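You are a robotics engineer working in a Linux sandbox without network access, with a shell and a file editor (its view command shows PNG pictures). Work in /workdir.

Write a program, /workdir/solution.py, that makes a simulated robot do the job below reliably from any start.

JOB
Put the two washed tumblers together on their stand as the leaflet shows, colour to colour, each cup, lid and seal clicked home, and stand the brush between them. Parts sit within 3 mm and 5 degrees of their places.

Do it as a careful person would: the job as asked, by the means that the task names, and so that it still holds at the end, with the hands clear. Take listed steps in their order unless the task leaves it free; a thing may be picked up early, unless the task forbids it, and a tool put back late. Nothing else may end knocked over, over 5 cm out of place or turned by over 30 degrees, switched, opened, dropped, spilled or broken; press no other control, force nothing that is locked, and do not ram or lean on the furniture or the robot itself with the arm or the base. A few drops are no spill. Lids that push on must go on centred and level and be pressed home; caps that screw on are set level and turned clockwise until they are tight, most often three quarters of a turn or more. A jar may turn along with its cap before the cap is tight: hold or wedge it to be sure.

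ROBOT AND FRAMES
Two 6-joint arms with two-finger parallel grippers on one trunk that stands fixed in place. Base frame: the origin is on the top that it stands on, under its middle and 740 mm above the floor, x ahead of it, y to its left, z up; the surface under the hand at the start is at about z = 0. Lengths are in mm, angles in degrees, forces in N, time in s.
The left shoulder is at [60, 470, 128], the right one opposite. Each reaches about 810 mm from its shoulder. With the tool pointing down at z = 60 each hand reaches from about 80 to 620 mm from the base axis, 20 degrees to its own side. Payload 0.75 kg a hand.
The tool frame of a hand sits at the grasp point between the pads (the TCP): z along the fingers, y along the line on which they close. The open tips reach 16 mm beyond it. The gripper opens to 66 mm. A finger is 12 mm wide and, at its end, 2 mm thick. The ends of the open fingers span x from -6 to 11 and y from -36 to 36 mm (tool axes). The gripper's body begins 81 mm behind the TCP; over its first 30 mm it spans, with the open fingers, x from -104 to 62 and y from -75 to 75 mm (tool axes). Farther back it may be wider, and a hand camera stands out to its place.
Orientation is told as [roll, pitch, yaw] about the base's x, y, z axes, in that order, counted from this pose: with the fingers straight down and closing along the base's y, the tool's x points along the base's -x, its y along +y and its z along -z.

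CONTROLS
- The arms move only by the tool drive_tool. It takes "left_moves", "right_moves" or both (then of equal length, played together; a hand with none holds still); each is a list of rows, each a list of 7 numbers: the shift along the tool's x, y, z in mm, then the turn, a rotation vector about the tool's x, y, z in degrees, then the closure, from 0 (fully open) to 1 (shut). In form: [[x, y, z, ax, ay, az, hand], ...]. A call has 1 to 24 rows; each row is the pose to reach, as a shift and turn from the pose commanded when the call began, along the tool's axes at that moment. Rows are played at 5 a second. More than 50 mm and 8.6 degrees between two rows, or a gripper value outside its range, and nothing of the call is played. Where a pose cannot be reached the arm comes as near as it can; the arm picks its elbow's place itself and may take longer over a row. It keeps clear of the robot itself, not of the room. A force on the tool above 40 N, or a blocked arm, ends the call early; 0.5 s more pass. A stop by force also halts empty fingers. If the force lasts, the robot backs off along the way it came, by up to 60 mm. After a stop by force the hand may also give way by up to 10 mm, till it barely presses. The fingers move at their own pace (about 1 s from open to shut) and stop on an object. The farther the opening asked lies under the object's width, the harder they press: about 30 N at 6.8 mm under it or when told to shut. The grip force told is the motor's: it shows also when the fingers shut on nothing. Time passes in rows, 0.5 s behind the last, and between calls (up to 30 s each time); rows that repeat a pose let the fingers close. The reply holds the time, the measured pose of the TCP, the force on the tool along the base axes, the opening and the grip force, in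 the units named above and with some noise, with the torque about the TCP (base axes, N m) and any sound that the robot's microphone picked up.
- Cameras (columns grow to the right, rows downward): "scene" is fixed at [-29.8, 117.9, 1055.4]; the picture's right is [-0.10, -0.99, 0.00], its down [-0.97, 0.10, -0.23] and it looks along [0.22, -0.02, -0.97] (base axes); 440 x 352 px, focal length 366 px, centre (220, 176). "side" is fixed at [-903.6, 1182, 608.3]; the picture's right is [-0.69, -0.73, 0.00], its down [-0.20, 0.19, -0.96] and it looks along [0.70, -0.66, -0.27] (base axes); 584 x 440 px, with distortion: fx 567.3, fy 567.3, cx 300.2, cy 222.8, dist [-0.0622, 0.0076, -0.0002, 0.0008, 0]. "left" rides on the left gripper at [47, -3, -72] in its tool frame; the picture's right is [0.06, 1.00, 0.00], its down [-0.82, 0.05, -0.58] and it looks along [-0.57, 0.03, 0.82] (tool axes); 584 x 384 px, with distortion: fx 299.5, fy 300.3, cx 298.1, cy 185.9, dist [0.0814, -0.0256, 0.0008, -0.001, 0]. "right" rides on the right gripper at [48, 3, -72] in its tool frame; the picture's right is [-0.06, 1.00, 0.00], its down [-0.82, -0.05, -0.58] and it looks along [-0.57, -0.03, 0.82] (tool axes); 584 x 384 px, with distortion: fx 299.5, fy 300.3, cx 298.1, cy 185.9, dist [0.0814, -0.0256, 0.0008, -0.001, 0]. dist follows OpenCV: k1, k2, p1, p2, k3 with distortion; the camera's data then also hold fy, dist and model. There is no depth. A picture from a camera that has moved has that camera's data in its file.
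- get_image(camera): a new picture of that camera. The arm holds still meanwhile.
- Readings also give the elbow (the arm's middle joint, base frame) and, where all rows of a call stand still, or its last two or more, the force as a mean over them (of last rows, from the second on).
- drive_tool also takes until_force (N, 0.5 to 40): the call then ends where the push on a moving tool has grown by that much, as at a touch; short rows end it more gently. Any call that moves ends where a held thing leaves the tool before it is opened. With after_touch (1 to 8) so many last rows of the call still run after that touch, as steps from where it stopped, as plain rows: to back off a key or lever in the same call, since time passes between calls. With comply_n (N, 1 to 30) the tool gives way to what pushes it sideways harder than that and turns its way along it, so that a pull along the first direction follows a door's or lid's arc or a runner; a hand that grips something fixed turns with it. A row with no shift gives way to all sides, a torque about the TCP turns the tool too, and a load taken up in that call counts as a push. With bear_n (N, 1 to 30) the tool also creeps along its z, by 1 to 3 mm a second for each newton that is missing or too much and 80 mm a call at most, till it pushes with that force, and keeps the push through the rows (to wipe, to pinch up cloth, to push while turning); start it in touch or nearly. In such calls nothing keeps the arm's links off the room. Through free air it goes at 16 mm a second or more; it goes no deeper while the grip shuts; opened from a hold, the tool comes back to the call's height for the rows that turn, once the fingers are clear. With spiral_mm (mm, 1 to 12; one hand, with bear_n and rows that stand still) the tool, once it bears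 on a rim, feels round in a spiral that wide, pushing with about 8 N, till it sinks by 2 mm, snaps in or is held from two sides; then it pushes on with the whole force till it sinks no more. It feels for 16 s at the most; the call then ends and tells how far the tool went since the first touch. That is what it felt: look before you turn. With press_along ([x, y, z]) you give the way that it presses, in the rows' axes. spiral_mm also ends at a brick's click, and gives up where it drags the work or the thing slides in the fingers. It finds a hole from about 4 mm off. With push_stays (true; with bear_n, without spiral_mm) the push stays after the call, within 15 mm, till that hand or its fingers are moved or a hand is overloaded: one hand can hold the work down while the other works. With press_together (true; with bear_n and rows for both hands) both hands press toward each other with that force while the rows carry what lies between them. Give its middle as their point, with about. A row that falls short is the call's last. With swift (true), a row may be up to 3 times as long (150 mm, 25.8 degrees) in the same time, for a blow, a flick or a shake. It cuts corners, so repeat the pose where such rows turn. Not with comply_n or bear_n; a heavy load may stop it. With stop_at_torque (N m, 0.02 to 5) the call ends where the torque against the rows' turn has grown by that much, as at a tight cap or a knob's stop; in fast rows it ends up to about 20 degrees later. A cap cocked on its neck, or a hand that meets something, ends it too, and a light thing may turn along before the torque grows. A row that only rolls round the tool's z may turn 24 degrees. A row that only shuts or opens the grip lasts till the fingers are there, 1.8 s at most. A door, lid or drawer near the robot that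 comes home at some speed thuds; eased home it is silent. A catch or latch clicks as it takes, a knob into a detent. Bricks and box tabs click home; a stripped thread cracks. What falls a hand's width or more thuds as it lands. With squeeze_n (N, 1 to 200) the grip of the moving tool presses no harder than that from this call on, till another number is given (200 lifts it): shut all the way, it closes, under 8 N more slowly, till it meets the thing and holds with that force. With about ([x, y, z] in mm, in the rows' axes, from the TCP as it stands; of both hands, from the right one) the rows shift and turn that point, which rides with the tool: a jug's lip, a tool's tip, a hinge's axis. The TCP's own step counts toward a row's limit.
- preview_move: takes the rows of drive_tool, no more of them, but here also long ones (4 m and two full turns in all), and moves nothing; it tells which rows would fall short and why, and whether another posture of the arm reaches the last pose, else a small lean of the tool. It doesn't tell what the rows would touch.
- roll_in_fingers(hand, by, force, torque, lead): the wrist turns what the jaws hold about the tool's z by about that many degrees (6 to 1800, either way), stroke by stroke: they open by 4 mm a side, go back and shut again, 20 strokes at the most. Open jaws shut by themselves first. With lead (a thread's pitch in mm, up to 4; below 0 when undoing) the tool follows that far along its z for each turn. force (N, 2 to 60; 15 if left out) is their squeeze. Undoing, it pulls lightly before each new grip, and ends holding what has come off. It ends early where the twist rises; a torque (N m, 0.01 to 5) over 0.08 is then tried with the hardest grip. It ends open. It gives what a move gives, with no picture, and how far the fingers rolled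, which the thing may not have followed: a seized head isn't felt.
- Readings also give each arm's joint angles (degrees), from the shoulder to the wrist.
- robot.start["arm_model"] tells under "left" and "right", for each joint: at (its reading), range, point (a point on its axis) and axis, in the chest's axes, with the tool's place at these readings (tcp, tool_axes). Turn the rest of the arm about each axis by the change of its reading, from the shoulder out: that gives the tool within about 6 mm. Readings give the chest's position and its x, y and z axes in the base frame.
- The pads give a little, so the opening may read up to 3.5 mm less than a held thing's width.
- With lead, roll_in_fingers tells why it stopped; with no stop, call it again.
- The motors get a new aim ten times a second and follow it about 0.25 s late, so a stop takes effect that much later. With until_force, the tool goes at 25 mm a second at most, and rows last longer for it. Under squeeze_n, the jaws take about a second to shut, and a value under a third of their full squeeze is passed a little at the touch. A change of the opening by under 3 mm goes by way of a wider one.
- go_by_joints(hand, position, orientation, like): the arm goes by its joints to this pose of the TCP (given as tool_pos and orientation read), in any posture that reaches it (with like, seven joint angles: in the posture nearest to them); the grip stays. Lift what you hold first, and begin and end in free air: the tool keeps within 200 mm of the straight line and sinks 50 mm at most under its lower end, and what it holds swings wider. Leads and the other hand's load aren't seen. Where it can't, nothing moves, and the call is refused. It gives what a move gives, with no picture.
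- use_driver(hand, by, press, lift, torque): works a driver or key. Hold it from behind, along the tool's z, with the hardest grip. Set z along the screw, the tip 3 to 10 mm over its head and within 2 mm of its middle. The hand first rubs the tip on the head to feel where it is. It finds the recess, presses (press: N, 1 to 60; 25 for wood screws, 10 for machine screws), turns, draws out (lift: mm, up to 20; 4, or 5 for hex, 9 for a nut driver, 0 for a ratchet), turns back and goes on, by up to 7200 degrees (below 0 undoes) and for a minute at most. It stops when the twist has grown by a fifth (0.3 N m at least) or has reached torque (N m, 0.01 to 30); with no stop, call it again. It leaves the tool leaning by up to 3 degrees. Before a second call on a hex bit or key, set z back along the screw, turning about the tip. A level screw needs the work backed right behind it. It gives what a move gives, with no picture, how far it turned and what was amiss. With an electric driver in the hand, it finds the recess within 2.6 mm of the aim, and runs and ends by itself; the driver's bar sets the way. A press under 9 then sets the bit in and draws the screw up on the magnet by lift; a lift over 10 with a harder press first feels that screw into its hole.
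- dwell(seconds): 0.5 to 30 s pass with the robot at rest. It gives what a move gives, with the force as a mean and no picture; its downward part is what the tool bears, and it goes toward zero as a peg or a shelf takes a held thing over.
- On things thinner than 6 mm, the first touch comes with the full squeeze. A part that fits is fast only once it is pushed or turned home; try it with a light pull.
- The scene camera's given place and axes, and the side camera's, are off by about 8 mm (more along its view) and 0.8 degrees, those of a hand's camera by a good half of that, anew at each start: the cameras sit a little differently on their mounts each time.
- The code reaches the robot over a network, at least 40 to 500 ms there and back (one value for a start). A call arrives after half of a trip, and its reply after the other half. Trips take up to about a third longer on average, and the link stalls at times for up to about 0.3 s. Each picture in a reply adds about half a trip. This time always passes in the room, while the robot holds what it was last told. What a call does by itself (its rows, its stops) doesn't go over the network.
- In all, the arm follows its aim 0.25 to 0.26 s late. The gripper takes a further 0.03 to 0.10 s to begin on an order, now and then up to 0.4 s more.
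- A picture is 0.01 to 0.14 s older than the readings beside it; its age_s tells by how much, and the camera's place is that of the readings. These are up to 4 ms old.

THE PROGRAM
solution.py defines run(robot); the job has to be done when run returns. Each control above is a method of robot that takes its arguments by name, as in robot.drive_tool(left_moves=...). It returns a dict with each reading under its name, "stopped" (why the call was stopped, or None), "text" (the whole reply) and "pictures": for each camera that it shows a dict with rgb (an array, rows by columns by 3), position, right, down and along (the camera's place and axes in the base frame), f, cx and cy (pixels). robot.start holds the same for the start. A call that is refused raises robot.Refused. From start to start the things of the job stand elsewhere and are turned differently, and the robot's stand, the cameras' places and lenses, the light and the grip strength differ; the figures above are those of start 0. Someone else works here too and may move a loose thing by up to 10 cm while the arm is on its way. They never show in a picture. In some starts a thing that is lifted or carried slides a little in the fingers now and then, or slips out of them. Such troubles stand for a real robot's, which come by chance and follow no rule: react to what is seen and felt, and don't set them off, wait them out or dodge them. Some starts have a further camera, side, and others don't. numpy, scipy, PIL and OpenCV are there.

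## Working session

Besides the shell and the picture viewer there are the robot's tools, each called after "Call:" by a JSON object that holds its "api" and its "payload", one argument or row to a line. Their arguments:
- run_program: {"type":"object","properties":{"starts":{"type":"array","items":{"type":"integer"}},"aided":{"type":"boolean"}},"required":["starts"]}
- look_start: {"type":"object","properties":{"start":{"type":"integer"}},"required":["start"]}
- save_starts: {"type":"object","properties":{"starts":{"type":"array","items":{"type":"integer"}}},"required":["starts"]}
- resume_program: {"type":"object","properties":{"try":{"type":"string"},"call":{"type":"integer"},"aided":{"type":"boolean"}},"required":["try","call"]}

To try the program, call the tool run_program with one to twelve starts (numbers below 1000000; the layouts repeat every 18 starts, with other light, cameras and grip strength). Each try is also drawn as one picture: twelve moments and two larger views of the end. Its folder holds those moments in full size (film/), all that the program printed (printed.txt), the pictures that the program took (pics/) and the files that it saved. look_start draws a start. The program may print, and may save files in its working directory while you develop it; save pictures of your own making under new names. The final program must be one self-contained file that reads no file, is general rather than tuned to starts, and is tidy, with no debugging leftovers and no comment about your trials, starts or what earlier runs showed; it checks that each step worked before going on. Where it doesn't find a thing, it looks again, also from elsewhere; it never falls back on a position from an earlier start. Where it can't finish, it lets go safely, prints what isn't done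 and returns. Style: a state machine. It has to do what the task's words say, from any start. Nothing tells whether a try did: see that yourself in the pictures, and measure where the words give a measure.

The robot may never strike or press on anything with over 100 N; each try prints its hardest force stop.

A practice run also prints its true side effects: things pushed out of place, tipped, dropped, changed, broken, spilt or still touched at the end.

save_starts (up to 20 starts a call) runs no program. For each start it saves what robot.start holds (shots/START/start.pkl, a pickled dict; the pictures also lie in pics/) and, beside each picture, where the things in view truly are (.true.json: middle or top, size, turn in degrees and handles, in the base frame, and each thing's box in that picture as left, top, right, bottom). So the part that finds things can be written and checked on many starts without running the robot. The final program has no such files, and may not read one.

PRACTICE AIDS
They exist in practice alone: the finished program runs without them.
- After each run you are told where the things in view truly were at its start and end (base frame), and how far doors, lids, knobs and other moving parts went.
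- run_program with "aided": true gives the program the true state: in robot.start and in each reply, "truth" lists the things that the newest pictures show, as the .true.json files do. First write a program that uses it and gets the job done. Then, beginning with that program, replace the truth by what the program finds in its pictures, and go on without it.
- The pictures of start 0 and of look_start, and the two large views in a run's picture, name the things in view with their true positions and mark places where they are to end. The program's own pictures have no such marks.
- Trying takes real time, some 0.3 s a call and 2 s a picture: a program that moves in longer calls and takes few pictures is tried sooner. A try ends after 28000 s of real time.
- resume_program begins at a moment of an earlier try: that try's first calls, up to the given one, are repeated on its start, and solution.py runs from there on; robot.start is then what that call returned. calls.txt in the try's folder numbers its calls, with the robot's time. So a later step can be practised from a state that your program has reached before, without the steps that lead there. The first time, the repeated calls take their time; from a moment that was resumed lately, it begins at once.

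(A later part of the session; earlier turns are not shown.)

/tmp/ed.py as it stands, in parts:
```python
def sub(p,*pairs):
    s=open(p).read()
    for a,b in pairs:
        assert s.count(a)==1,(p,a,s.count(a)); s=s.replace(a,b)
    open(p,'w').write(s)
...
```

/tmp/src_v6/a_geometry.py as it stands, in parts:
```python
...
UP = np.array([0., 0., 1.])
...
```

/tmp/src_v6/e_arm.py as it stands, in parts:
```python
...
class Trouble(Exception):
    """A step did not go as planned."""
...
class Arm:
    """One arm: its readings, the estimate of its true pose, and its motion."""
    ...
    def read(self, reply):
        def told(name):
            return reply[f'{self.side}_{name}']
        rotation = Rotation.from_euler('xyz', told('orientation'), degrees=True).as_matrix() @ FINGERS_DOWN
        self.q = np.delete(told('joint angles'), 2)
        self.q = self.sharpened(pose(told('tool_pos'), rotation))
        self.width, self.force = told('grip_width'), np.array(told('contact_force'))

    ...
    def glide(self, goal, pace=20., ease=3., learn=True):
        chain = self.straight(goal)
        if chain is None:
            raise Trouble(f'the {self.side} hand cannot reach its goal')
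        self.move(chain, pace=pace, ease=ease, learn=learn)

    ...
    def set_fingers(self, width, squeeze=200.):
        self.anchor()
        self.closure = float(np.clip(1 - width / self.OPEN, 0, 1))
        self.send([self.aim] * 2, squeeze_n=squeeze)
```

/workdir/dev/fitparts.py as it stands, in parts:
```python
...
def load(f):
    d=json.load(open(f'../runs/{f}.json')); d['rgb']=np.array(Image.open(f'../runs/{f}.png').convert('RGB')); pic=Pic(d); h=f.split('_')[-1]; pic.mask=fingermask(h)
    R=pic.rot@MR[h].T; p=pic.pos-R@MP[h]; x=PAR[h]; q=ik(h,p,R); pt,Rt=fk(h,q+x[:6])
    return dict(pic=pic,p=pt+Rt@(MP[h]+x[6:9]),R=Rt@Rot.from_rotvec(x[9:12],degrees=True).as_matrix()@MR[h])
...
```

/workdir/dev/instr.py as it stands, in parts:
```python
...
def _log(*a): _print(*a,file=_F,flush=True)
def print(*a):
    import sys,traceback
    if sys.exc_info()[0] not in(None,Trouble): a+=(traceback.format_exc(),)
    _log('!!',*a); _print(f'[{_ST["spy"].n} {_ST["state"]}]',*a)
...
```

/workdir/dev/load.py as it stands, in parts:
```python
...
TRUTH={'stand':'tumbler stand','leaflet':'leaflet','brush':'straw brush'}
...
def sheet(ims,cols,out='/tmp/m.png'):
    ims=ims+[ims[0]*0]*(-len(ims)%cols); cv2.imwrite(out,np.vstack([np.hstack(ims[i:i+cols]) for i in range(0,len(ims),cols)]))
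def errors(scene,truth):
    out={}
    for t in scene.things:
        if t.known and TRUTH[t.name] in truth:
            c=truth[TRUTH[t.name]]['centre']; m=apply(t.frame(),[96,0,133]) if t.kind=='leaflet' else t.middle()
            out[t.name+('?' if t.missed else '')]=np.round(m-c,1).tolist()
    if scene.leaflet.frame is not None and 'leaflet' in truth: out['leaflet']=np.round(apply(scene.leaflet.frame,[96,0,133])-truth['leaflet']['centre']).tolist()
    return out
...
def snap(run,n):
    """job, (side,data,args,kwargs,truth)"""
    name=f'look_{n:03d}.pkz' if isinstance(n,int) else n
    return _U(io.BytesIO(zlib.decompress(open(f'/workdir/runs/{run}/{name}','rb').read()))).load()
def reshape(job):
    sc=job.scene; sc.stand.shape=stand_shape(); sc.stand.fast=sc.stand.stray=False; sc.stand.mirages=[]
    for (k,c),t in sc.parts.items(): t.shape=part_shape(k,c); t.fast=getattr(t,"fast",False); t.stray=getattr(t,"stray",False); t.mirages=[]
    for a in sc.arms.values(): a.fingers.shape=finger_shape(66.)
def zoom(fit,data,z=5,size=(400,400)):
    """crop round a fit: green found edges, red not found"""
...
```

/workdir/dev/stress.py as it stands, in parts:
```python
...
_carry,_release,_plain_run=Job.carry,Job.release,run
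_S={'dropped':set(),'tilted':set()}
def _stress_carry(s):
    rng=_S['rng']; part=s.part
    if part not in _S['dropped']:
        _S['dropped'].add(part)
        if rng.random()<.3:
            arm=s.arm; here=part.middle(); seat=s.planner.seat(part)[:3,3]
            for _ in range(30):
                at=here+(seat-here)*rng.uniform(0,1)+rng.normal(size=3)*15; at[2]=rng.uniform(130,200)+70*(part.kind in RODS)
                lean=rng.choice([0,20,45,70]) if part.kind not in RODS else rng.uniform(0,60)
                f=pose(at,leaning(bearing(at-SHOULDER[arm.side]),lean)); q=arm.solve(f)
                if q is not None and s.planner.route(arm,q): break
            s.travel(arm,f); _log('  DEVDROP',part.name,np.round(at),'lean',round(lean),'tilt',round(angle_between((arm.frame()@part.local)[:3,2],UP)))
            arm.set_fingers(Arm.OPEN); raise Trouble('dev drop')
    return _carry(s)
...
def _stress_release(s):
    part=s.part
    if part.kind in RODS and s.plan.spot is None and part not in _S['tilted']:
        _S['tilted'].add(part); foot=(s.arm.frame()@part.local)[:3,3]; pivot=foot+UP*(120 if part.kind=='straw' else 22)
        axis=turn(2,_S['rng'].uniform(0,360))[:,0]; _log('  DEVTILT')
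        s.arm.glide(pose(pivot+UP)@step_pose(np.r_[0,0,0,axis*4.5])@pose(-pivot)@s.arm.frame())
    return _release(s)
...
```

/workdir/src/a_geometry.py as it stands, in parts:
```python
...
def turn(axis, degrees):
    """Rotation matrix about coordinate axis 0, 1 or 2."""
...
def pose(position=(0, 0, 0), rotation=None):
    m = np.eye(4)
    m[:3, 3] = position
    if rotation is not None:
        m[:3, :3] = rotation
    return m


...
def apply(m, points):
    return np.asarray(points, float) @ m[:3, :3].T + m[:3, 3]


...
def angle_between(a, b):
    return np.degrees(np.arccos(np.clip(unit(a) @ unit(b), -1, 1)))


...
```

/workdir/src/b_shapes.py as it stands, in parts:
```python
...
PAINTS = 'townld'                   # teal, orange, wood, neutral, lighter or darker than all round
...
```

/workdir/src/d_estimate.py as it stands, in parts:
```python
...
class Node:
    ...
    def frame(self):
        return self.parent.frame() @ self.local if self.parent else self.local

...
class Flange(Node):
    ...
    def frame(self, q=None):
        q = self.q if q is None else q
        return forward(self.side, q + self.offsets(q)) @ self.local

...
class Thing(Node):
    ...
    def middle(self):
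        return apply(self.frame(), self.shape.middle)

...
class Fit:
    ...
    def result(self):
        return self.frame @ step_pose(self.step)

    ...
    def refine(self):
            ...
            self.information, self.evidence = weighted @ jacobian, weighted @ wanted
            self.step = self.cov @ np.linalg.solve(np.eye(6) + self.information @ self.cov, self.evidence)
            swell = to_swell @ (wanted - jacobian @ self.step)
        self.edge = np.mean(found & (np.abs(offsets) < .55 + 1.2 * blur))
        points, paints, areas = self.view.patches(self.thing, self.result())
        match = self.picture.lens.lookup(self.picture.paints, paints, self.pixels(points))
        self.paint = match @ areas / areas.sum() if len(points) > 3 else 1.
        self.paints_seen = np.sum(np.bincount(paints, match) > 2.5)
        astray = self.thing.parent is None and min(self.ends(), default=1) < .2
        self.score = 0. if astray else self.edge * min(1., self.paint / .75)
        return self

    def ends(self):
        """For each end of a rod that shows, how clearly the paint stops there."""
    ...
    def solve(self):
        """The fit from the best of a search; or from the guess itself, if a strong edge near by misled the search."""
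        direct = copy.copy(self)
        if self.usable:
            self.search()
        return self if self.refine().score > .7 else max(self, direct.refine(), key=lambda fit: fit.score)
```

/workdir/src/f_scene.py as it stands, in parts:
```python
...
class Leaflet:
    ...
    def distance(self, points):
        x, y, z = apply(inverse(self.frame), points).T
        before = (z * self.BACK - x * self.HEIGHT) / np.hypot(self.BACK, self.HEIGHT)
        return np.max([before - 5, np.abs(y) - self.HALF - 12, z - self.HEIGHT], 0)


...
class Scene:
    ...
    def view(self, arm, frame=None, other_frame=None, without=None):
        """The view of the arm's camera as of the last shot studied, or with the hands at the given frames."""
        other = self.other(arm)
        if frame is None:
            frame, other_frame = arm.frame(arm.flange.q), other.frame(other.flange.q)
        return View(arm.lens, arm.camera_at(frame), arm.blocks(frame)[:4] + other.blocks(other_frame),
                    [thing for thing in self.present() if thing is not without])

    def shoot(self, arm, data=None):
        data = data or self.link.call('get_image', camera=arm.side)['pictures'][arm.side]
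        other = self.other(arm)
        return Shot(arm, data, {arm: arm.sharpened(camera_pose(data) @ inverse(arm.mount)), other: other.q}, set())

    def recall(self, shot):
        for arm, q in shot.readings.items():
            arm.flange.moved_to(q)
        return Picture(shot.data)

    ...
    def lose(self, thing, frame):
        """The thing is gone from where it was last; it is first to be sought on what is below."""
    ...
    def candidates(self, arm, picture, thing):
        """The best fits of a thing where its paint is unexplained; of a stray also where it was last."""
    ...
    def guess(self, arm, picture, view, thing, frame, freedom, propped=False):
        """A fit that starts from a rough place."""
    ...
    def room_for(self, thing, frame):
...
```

```bash
cd /workdir && cat > /tmp/u.py <<'E'
exec(open('dev/load.py').read())
ims=[]
for run,name,ns in (('025_start48','orange seal',(82,86,106)),('025_start58','brush',(99,100))):
  for n in ns:
    job,(side,data,_,_,truth)=snap(run,n); reshape(job); sc=job.scene; t=[x for x in sc.things if x.name==name][0]; arm=sc.arms[side]
    tr=truth[TRUTH[name]]; bias=sc.stand.middle()-truth['tumbler stand']['centre']; bias[2]=0; c=np.array(tr['centre'])+bias
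    sc.lose(t,pose(c+[12,-10,100])@pose(-t.shape.middle)); t.missed=False; pic=sc.recall(sc.shoot(arm,data))
    fits=sorted(sc.candidates(arm,pic,t),key=lambda f:-f.score); print(run,n,tr,'leaflet',sc.leaflet.distance(c[None]), errors(sc,truth)['leaflet'])
    for f in fits[:5]: print('   ',f.propped,f'{f.score:.2f} {f.paint:.2f} {f.shown:.2f}',len(f.points),np.round(apply(f.result(),t.shape.middle)-c),round(angle_between(f.result()[:3,2],UP)),sc.room_for(t,f.result()))
    ims+=[zoom(f,data,8,(400,400)) for f in fits[:2]]
sheet(ims,5)
E
python /tmp/u.py
```

```text
025_start48 82 {'name': 'orange straw seal', 'centre': [465.0, -196.0, 15.0], 'size': [27.0, 27.0, 19.0], 'yaw': 126.0, 'tilt': 138, 'foot_top_z': [-4.0, 35.0]} leaflet [10.37] [5.0, 0.0, 0.0]
    True 0.80 1.00 1.00 44 [ 5.  4. -6.] 138 True
    True 0.77 0.99 1.00 44 [ 2.  2. -3.] 138 True
    True 0.77 1.00 1.00 44 [ 7.  7. -9.] 137 True
    False 0.77 1.00 1.00 43 [ 4.  0. -3.] 51 True
    True 0.77 1.00 1.00 43 [ 11.   8. -13.] 52 False
025_start48 86 {'name': 'orange straw seal', 'centre': [465.0, -196.0, 15.0], 'size': [27.0, 27.0, 19.0], 'yaw': 126.0, 'tilt': 138, 'foot_top_z': [-4.0, 35.0]} leaflet [10.31] [5.0, 0.0, 0.0]
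    True 1.00 1.00 1.00 44 [  8.   3. -14.] 140 True
    True 1.00 1.00 1.00 44 [  8.   3. -14.] 140 True
    True 0.98 1.00 1.00 45 [  7.   2. -12.] 140 True
    True 0.98 1.00 1.00 45 [  7.   2. -13.] 140 True
    True 0.95 1.00 1.00 43 [ 6.  0. -7.] 60 True
025_start48 106 {'name': 'orange straw seal', 'centre': [465.0, -196.0, 15.0], 'size': [27.0, 27.0, 19.0], 'yaw': 126.0, 'tilt': 138, 'foot_top_z': [-4.0, 35.0]} leaflet [10.07] [5.0, 0.0, 0.0]
    True 1.00 1.00 0.53 24 [ 21. -56.   4.] 106 False
    True 1.00 0.97 0.78 32 [  1. -12. -10.] 138 True
    True 0.97 0.99 0.79 33 [-0. -7. -6.] 138 True
    True 0.97 0.99 0.80 33 [-0. -5. -5.] 138 True
    True 0.97 0.99 0.79 33 [-0. -6. -5.] 138 True
025_start58 99 {'name': 'straw brush', 'centre': [376.0, -478.0, 15.0], 'size': [10.0, 10.0, 174.0], 'yaw': 102.0, 'tilt': 83, 'foot_top_z': [-1.0, 32.0]} leaflet [160.65] [3.0, -7.0, 0.0]
    True 0.97 1.00 1.00 96 [-3. -0. -0.] 83 True
    False 0.97 1.00 1.00 92 [-1. -1. -7.] 86 True
    True 0.46 1.00 0.66 50 [183. 156.   1.] 82 False
    False 0.43 1.00 0.81 63 [156. 157.   2.] 91 False
    True 0.43 1.00 0.78 61 [159. 156.   2.] 94 False
025_start58 100 {'name': 'straw brush', 'centre': [376.0, -478.0, 15.0], 'size': [10.0, 10.0, 174.0], 'yaw': 102.0, 'tilt': 83, 'foot_top_z': [-1.0, 32.0]} leaflet [160.66] [3.0, -7.0, 0.0]
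    True 0.87 1.00 1.00 129 [39.  9. -7.] 105 True
    True 0.70 0.97 1.00 176 [-18.  -4.   7.] 97 True
    False 0.69 1.00 0.96 163 [-18.  -4.   1.] 92 True
    True 0.67 1.00 0.97 178 [-24.  -6.  10.] 84 True
    False 0.60 1.00 1.00 130 [50. 11. -5.] 94 True
```

View /tmp/m.png

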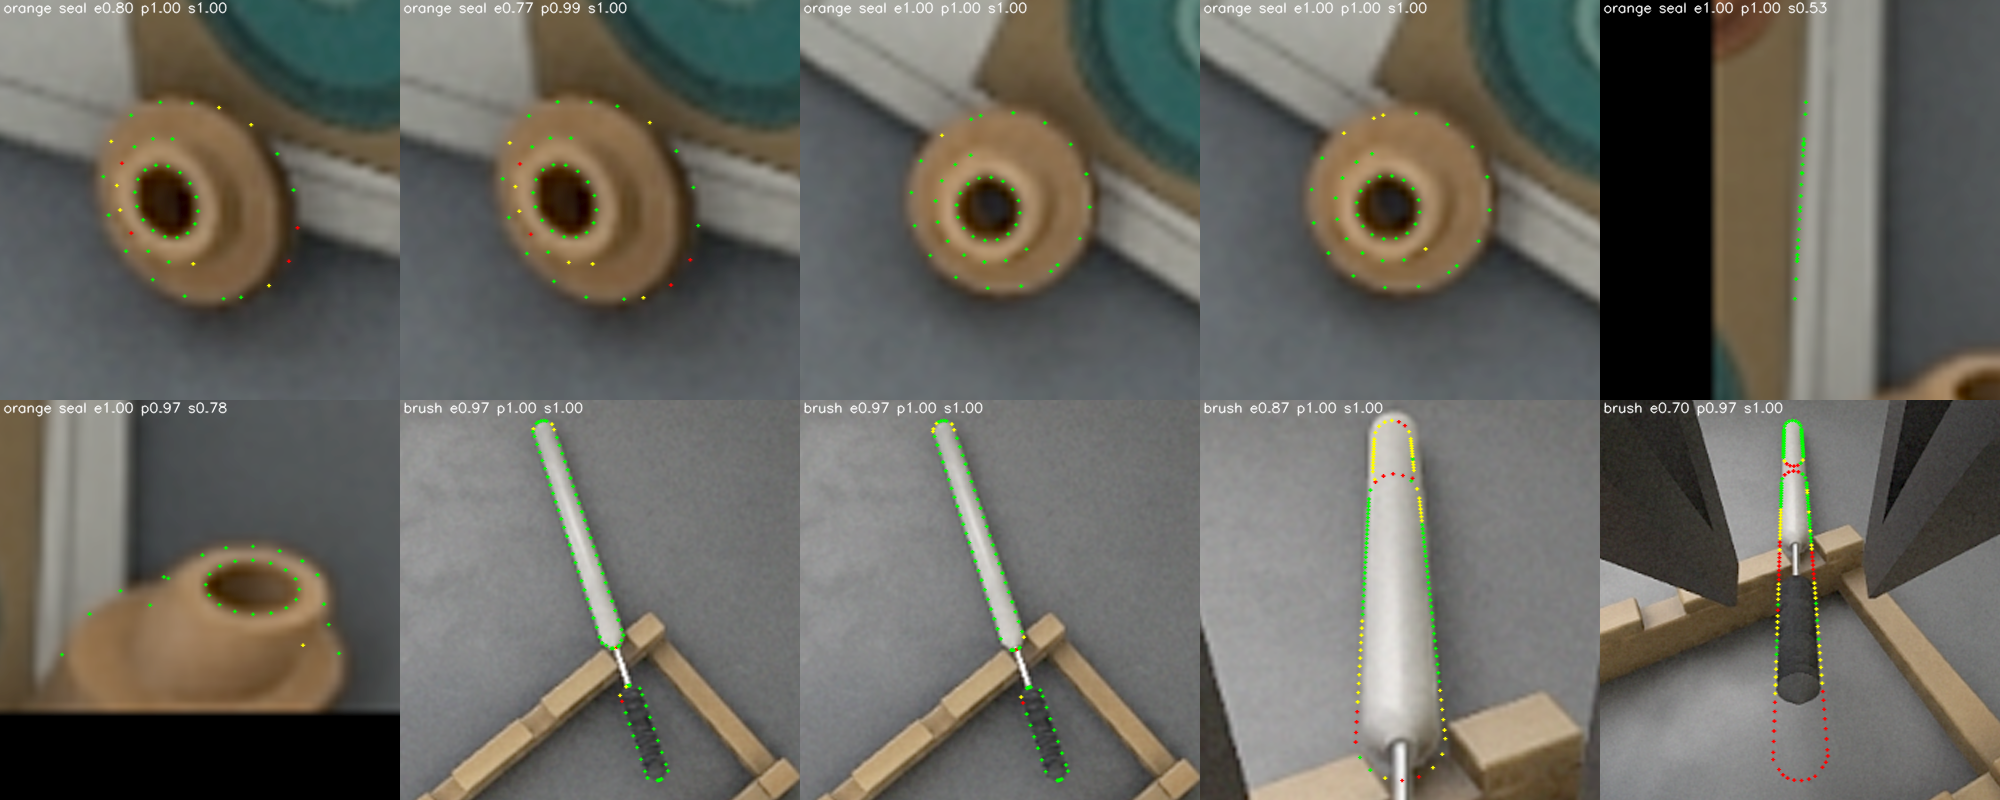

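```bash
cd /workdir && python dev/exam.py 48:orange_seal:82,83,86; cat src/c_picture.py | sed -n 45,111p; cat > /tmp/u.py <<'E'
exec(open('dev/load.py').read())
ims=[]
job,(side,data,_,_,truth)=snap('025_start58',99); reshape(job); sc=job.scene; t=sc.parts['brush','']; arm=sc.arms[side]; t.stray=True
pic=sc.recall(sc.shoot(arm,data)); best=max([f for f in sc.candidates(arm,pic,t) if f.propped],key=lambda f:f.score).result()
for n in (100,102,104):
    job,(side,data,_,_,truth)=snap('025_start58',n); reshape(job); sc=job.scene; t=sc.parts['brush','']; arm=sc.arms[side]
    pic=sc.recall(sc.shoot(arm,data)); f=sc.guess(arm,pic,sc.view(arm,without=t),t,best,.3,True).solve(); print(f.edge,f.paint,f.score,list(f.ends())); ims.append(zoom(f,data,8,(400,400)))
    ims.append(cv2.cvtColor(cv2.resize((pic.paints[PAINTS.index('d')][::-1,::-1]*255).astype(np.uint8),(400,400)),cv2.COLOR_GRAY2BGR))
sheet(ims,4)
E
python /tmp/u.py
```

```text
48:orange_seal:82,83,86 True 16s true z15 t138 err [ 5.  3. -7.] tilt 138
    """A picture's paint masks and edges."""
    DIRECTIONS, GAMMA = 8, 1.6
    OPPONENT = np.array([[20 / 3] * 3, [30, -30, 0], [0, 30, -30]], np.float32).T

    def __init__(self, data):
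        self.lens = Lens(data)
        smooth = cv2.GaussianBlur(data['rgb'].astype(np.float32), (0, 0), .7) + 4
        chroma = -np.diff(np.log(smooth), axis=2)
        light = smooth.mean(2)
        usable = (light > 25) & (light < 235)
        grey = np.zeros(2)
        for spread in (.4, .15, .08):
            plain = usable & (np.linalg.norm(chroma - grey, axis=2) < spread)
            grey = np.median(chroma[plain], axis=0) if plain.any() else grey
        red, yellow = np.moveaxis(chroma - grey, 2, 0)
        self.light = light
        standing_out = light / cv2.blur(light, (41, 41))
        ridge = light / cv2.morphologyEx(light, cv2.MORPH_OPEN, np.ones((41, 41), np.uint8))
        neutral = (.35 - np.hypot(red, yellow)) / .1
        washed_out = (smooth.max(2) > 252) & (smooth.min(2) < 235)
        red = red * (1 + 1.5 * washed_out)
        paints = np.array([(-red - .1) / .12, np.minimum((red - .17) / .12, (yellow - .04) / .1),
                           np.minimum((red + yellow - .2) / .2, (.55 - red) / .1), neutral,
                           np.minimum(np.minimum(standing_out - 1.05, ridge - 1.2) / .15, neutral),
                           np.minimum((.97 - standing_out) / .12, neutral)])
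        paints[:2] = np.maximum(paints[:2], .58 * (smooth.min(2) > 235))        # glare may hide either colour
        self.paints = self.framed(np.clip(paints, 0, 1))
        balance = np.exp([-grey[0], 0, grey[1]]).astype(np.float32)
        self.linear = cv2.GaussianBlur(((data['rgb'] + np.float32(4)) * balance) ** self.GAMMA, (0, 0), .7)
        opponent = np.sqrt(smooth * balance) @ self.OPPONENT
        dx, dy = (cv2.Sobel(opponent, cv2.CV_32F, *order, scale=1 / 8) for order in ((1, 0), (0, 1)))
        total = (dx * dx + dy * dy).sum(2) + 1e-6
        self.grain = max(float(np.sqrt(np.median(total))), .8)
        strength = np.sqrt(np.clip((np.sqrt(total) / self.grain - 2) / 6, 0, 1))
        layers = []
        for a in np.arange(self.DIRECTIONS) * np.pi / self.DIRECTIONS:
            share = ((dx * np.float32(np.cos(a)) + dy * np.float32(np.sin(a))) ** 2).sum(2) / total
            layers.append(strength * np.clip(share * 5 - 3.7, 0, 1))
        self.edges = [self.framed(np.array([cv2.GaussianBlur(layer, (0, 0), blur) for layer in layers]))
                      for blur in (1., 3.)]

    @staticmethod
    def framed(maps):
        maps[:, [0, -1]] = maps[:, :, [0, -1]] = 0
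        return maps

    def nearest_edges(self, pixels, normals, reach):
        """For each pixel the offset along its normal to the likeliest edge, and whether there is one.

        The edge is sought in nearly linear light, where blur does not shift it.
        """
        offsets = np.arange(-reach - 1, reach + 1.01, .5)
        line = pixels[:, None] + normals[:, None] * offsets[:, None]
        values = 0
        for aside in (-1, 0, 1):
            at = (line + aside * (normals[:, None, ::-1] * [1, -1])).astype(np.float32)
            values = values + cv2.remap(self.linear, at, None, cv2.INTER_LINEAR, borderMode=cv2.BORDER_REPLICATE) / 3
        power = .5 / self.GAMMA
        values = power * values * values.mean(1, keepdims=True) ** (power - 1) @ self.OPPONENT
        slope = np.linalg.norm(values[:, 2:] - values[:, :-2], axis=2) / self.grain
        before, here, after = slope[:, :-2], slope[:, 1:-1], slope[:, 2:]
        offsets = offsets[2:-2]
        merit = ((here >= after) & (here > before) & (here > 2.5)) * np.minimum(here, 15)
        merit = merit * np.exp(-1.4 * (offsets / reach) ** 2)
        best = np.arange(len(pixels)), merit.argmax(1)
        fine = .25 * (before[best] - after[best]) / np.minimum(before[best] - 2 * here[best] + after[best], -1e-6)
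        return offsets[best[1]] + fine, merit[best] > 0
0.8734177215189873 1.0 0.0 [np.float64(0.0), np.float64(1.0)]
0.8924050632911392 1.0 0.0 [np.float64(0.0), np.float64(1.0)]
0.8417721518987342 0.9917221633779352 0.8417721518987342 [np.float64(0.35501402616500854), np.float64(1.0)]
```

View /tmp/m.png

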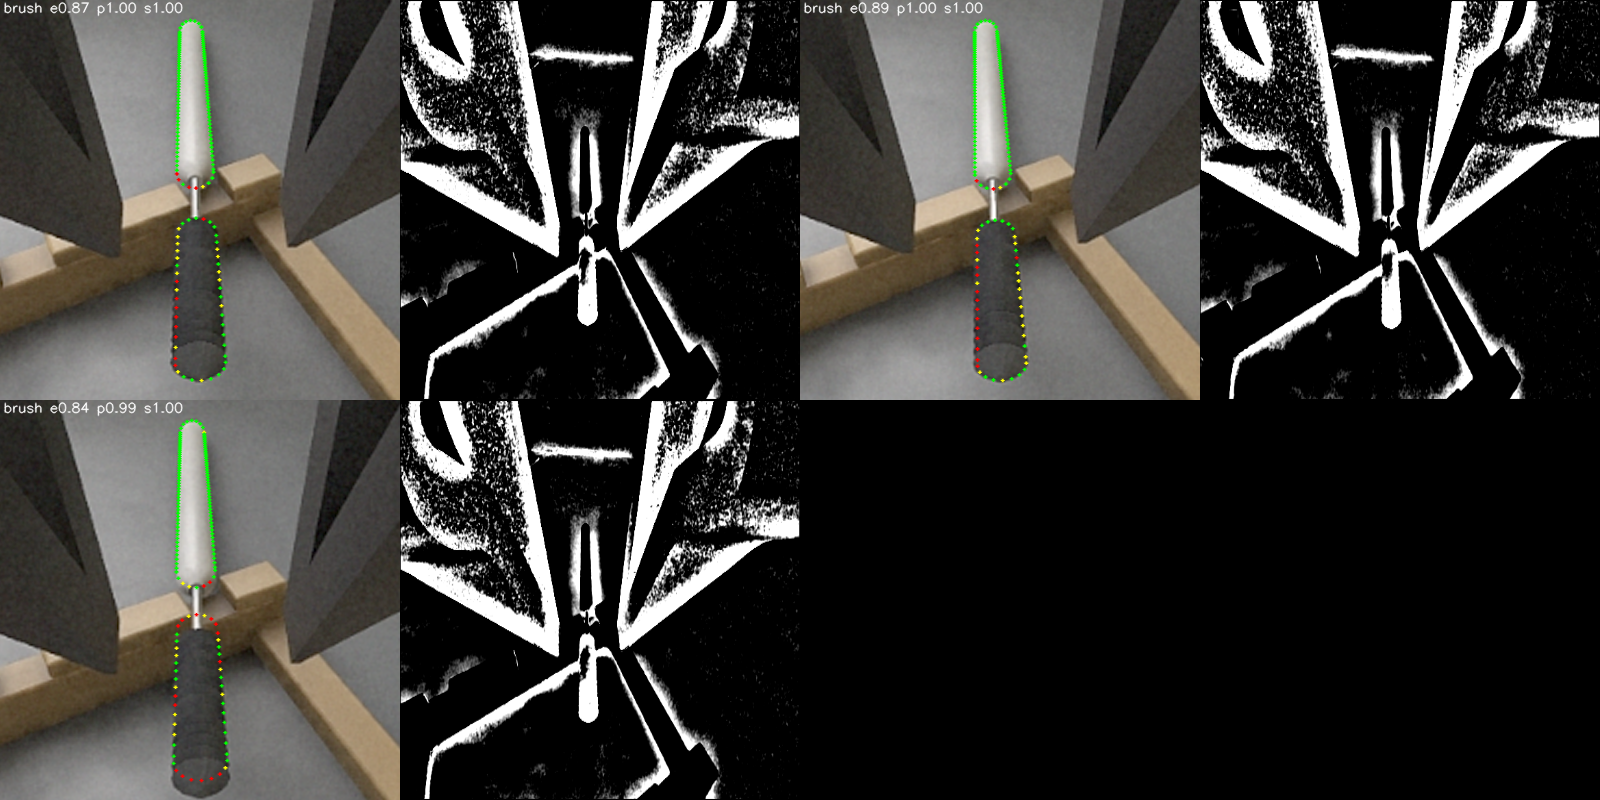

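```bash
cd /workdir && cat > /tmp/e4.py <<'E'
exec(open('dev/ed.py').read())
sub('src/d_estimate.py',("""        astray = self.thing.parent is None and min(self.ends(), default=1) < .2
""","""        clearest = max if self.thing.kind == 'brush' else min       # either end of the bristles will do
        astray = self.thing.parent is None and clearest(self.ends(), default=1) < .2
"""))
sub('dev/stress.py',("""        if rng.random()<.3:
""","""        if rng.random()<.1 and part.kind!='straw':
            _carry(s); off=turn(2,rng.uniform(0,360))@[rng.uniform(4,22),0,0]+UP*rng.uniform(0,25)
            s.arm.glide(pose(off)@s.arm.frame()); _log('  DEVDROP',part.name,'over seat',np.round(off))
            s.arm.set_fingers(Arm.OPEN); raise Trouble('dev drop')
        if rng.random()<.25:
"""),("and part not in _S['tilted']:","and part not in _S['tilted'] and _S['rng'].random()<.3:"))
E
python /tmp/e4.py; export OMP_NUM_THREADS=1; python dev/exam.py 58:brush:99,100; grep -n "stray" src/*.py | cut -c1-170; sed -n 1,200p src/h_job.py | grep -n "def release" ; python dev/mock.py 3 4 | cut -c1-200
```

```text
58:brush:99,100 True 3s true z15 t83 err [-2. -1.  0.] tilt 83
src/d_estimate.py:103:    and stray when it has fallen and may lie anyhow.
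src/d_estimate.py:110:        self.known = self.missed = self.fast = self.stray = False
src/d_estimate.py:118:        self.known, self.missed, self.fast, self.stray = True, False, False, self.stray and parent is None
src/d_estimate.py:281:        astray = self.thing.parent is None and clearest(self.ends(), default=1) < .2
src/d_estimate.py:282:        self.score = 0. if astray else self.edge * min(1., self.paint / .75)
src/f_scene.py:131:        for thing in sorted((t for t in self.things if t.known and not (t.stray and t.missed) and t not in shot.seen),
src/f_scene.py:214:        if not thing.loose() or thing.stray or thing.kind in RODS or fit.shown < .5:
src/f_scene.py:234:        thing.missed, thing.stray, thing.mirages = True, True, []
src/f_scene.py:261:        """The pixels in which a thing is not to be sought. A stray may lie on things of another colour."""
src/f_scene.py:265:                if not wanted.stray or isinstance(piece, Turned) and wanted.colour[:1] in piece.paints:
src/f_scene.py:268:            face = self.leaflet.face((9, 25)) if wanted.stray else self.leaflet.face()
src/f_scene.py:273:        """The best fits of a thing where its paint is unexplained; of a stray also where it was last."""
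src/f_scene.py:275:        for propped in (False, True)[:1 + thing.stray]:
src/f_scene.py:279:            for fit in fits[:3 + 3 * thing.stray + 4 * propped]:
src/f_scene.py:285:        """Settles how a stray lies: of the poses that any shot suggests, it has the one that they all bear out best.
src/f_scene.py:333:        if thing.stray:
src/f_scene.py:377:            return clusters(painted(thing.colour[0], height), 1.3 * thing.shape.reach, 5) + [thing.middle()] * thing.stray
src/f_scene.py:383:        return [self.resting(thing, at, yaw, tilt) for tilt in (RESTS[thing.kind] if thing.stray else (0,))
src/h_job.py:254:                if part.stray:
src/h_job.py:265:            wanted.stray |= wanted is self.part and self.tries[wanted] > 2
src/h_job.py:281:                return self.examine if wanted.stray else self.choose
src/h_job.py:317:            part.missed = not part.stray
All parts are in their places.
3 tbo:R10(6) obo:R0(3) tcu:L20(4) ocu:L42(16) tli:L20(5) [L20] oli:R10(2) [R0] tse:L20(5) ose:R0(2) tst:R55(7) ost:R80(8) br:R70(7) | sim 437s calls 241 pics 84 cpu 16
All parts are in their places.
4 tbo:R0(3) obo:R0(3) tcu:R10(3) ocu:L0(6)> ocu:R10(2) tli:R20(5) [R0] oli:R10(3) [R0] tse:L20(7) ose:R0(3) tst:R55(7) ost:R70(7) br:R-55(18) | sim 476s calls 257 pics 91 cpu 18
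```

```bash
cd /workdir; cp -r src /tmp/src_v7; wc -l src/*.py; cat dev/build.sh
```

```text
   137 src/a_geometry.py
   196 src/b_shapes.py
   111 src/c_picture.py
   299 src/d_estimate.py
   210 src/e_arm.py
   391 src/f_scene.py
   342 src/g_plan.py
   517 src/h_job.py
  2203 total
#!/bin/bash
# build.sh [dev [stress]]
cd /workdir; cat src/*.py > solution.py; if [ "$1" = dev ]; then cat dev/instr.py >> solution.py; fi; if [ -n "$2" ]; then cat dev/$2.py >> solution.py; fi; python3 -m py_compile solution.py && wc -l solution.py
```

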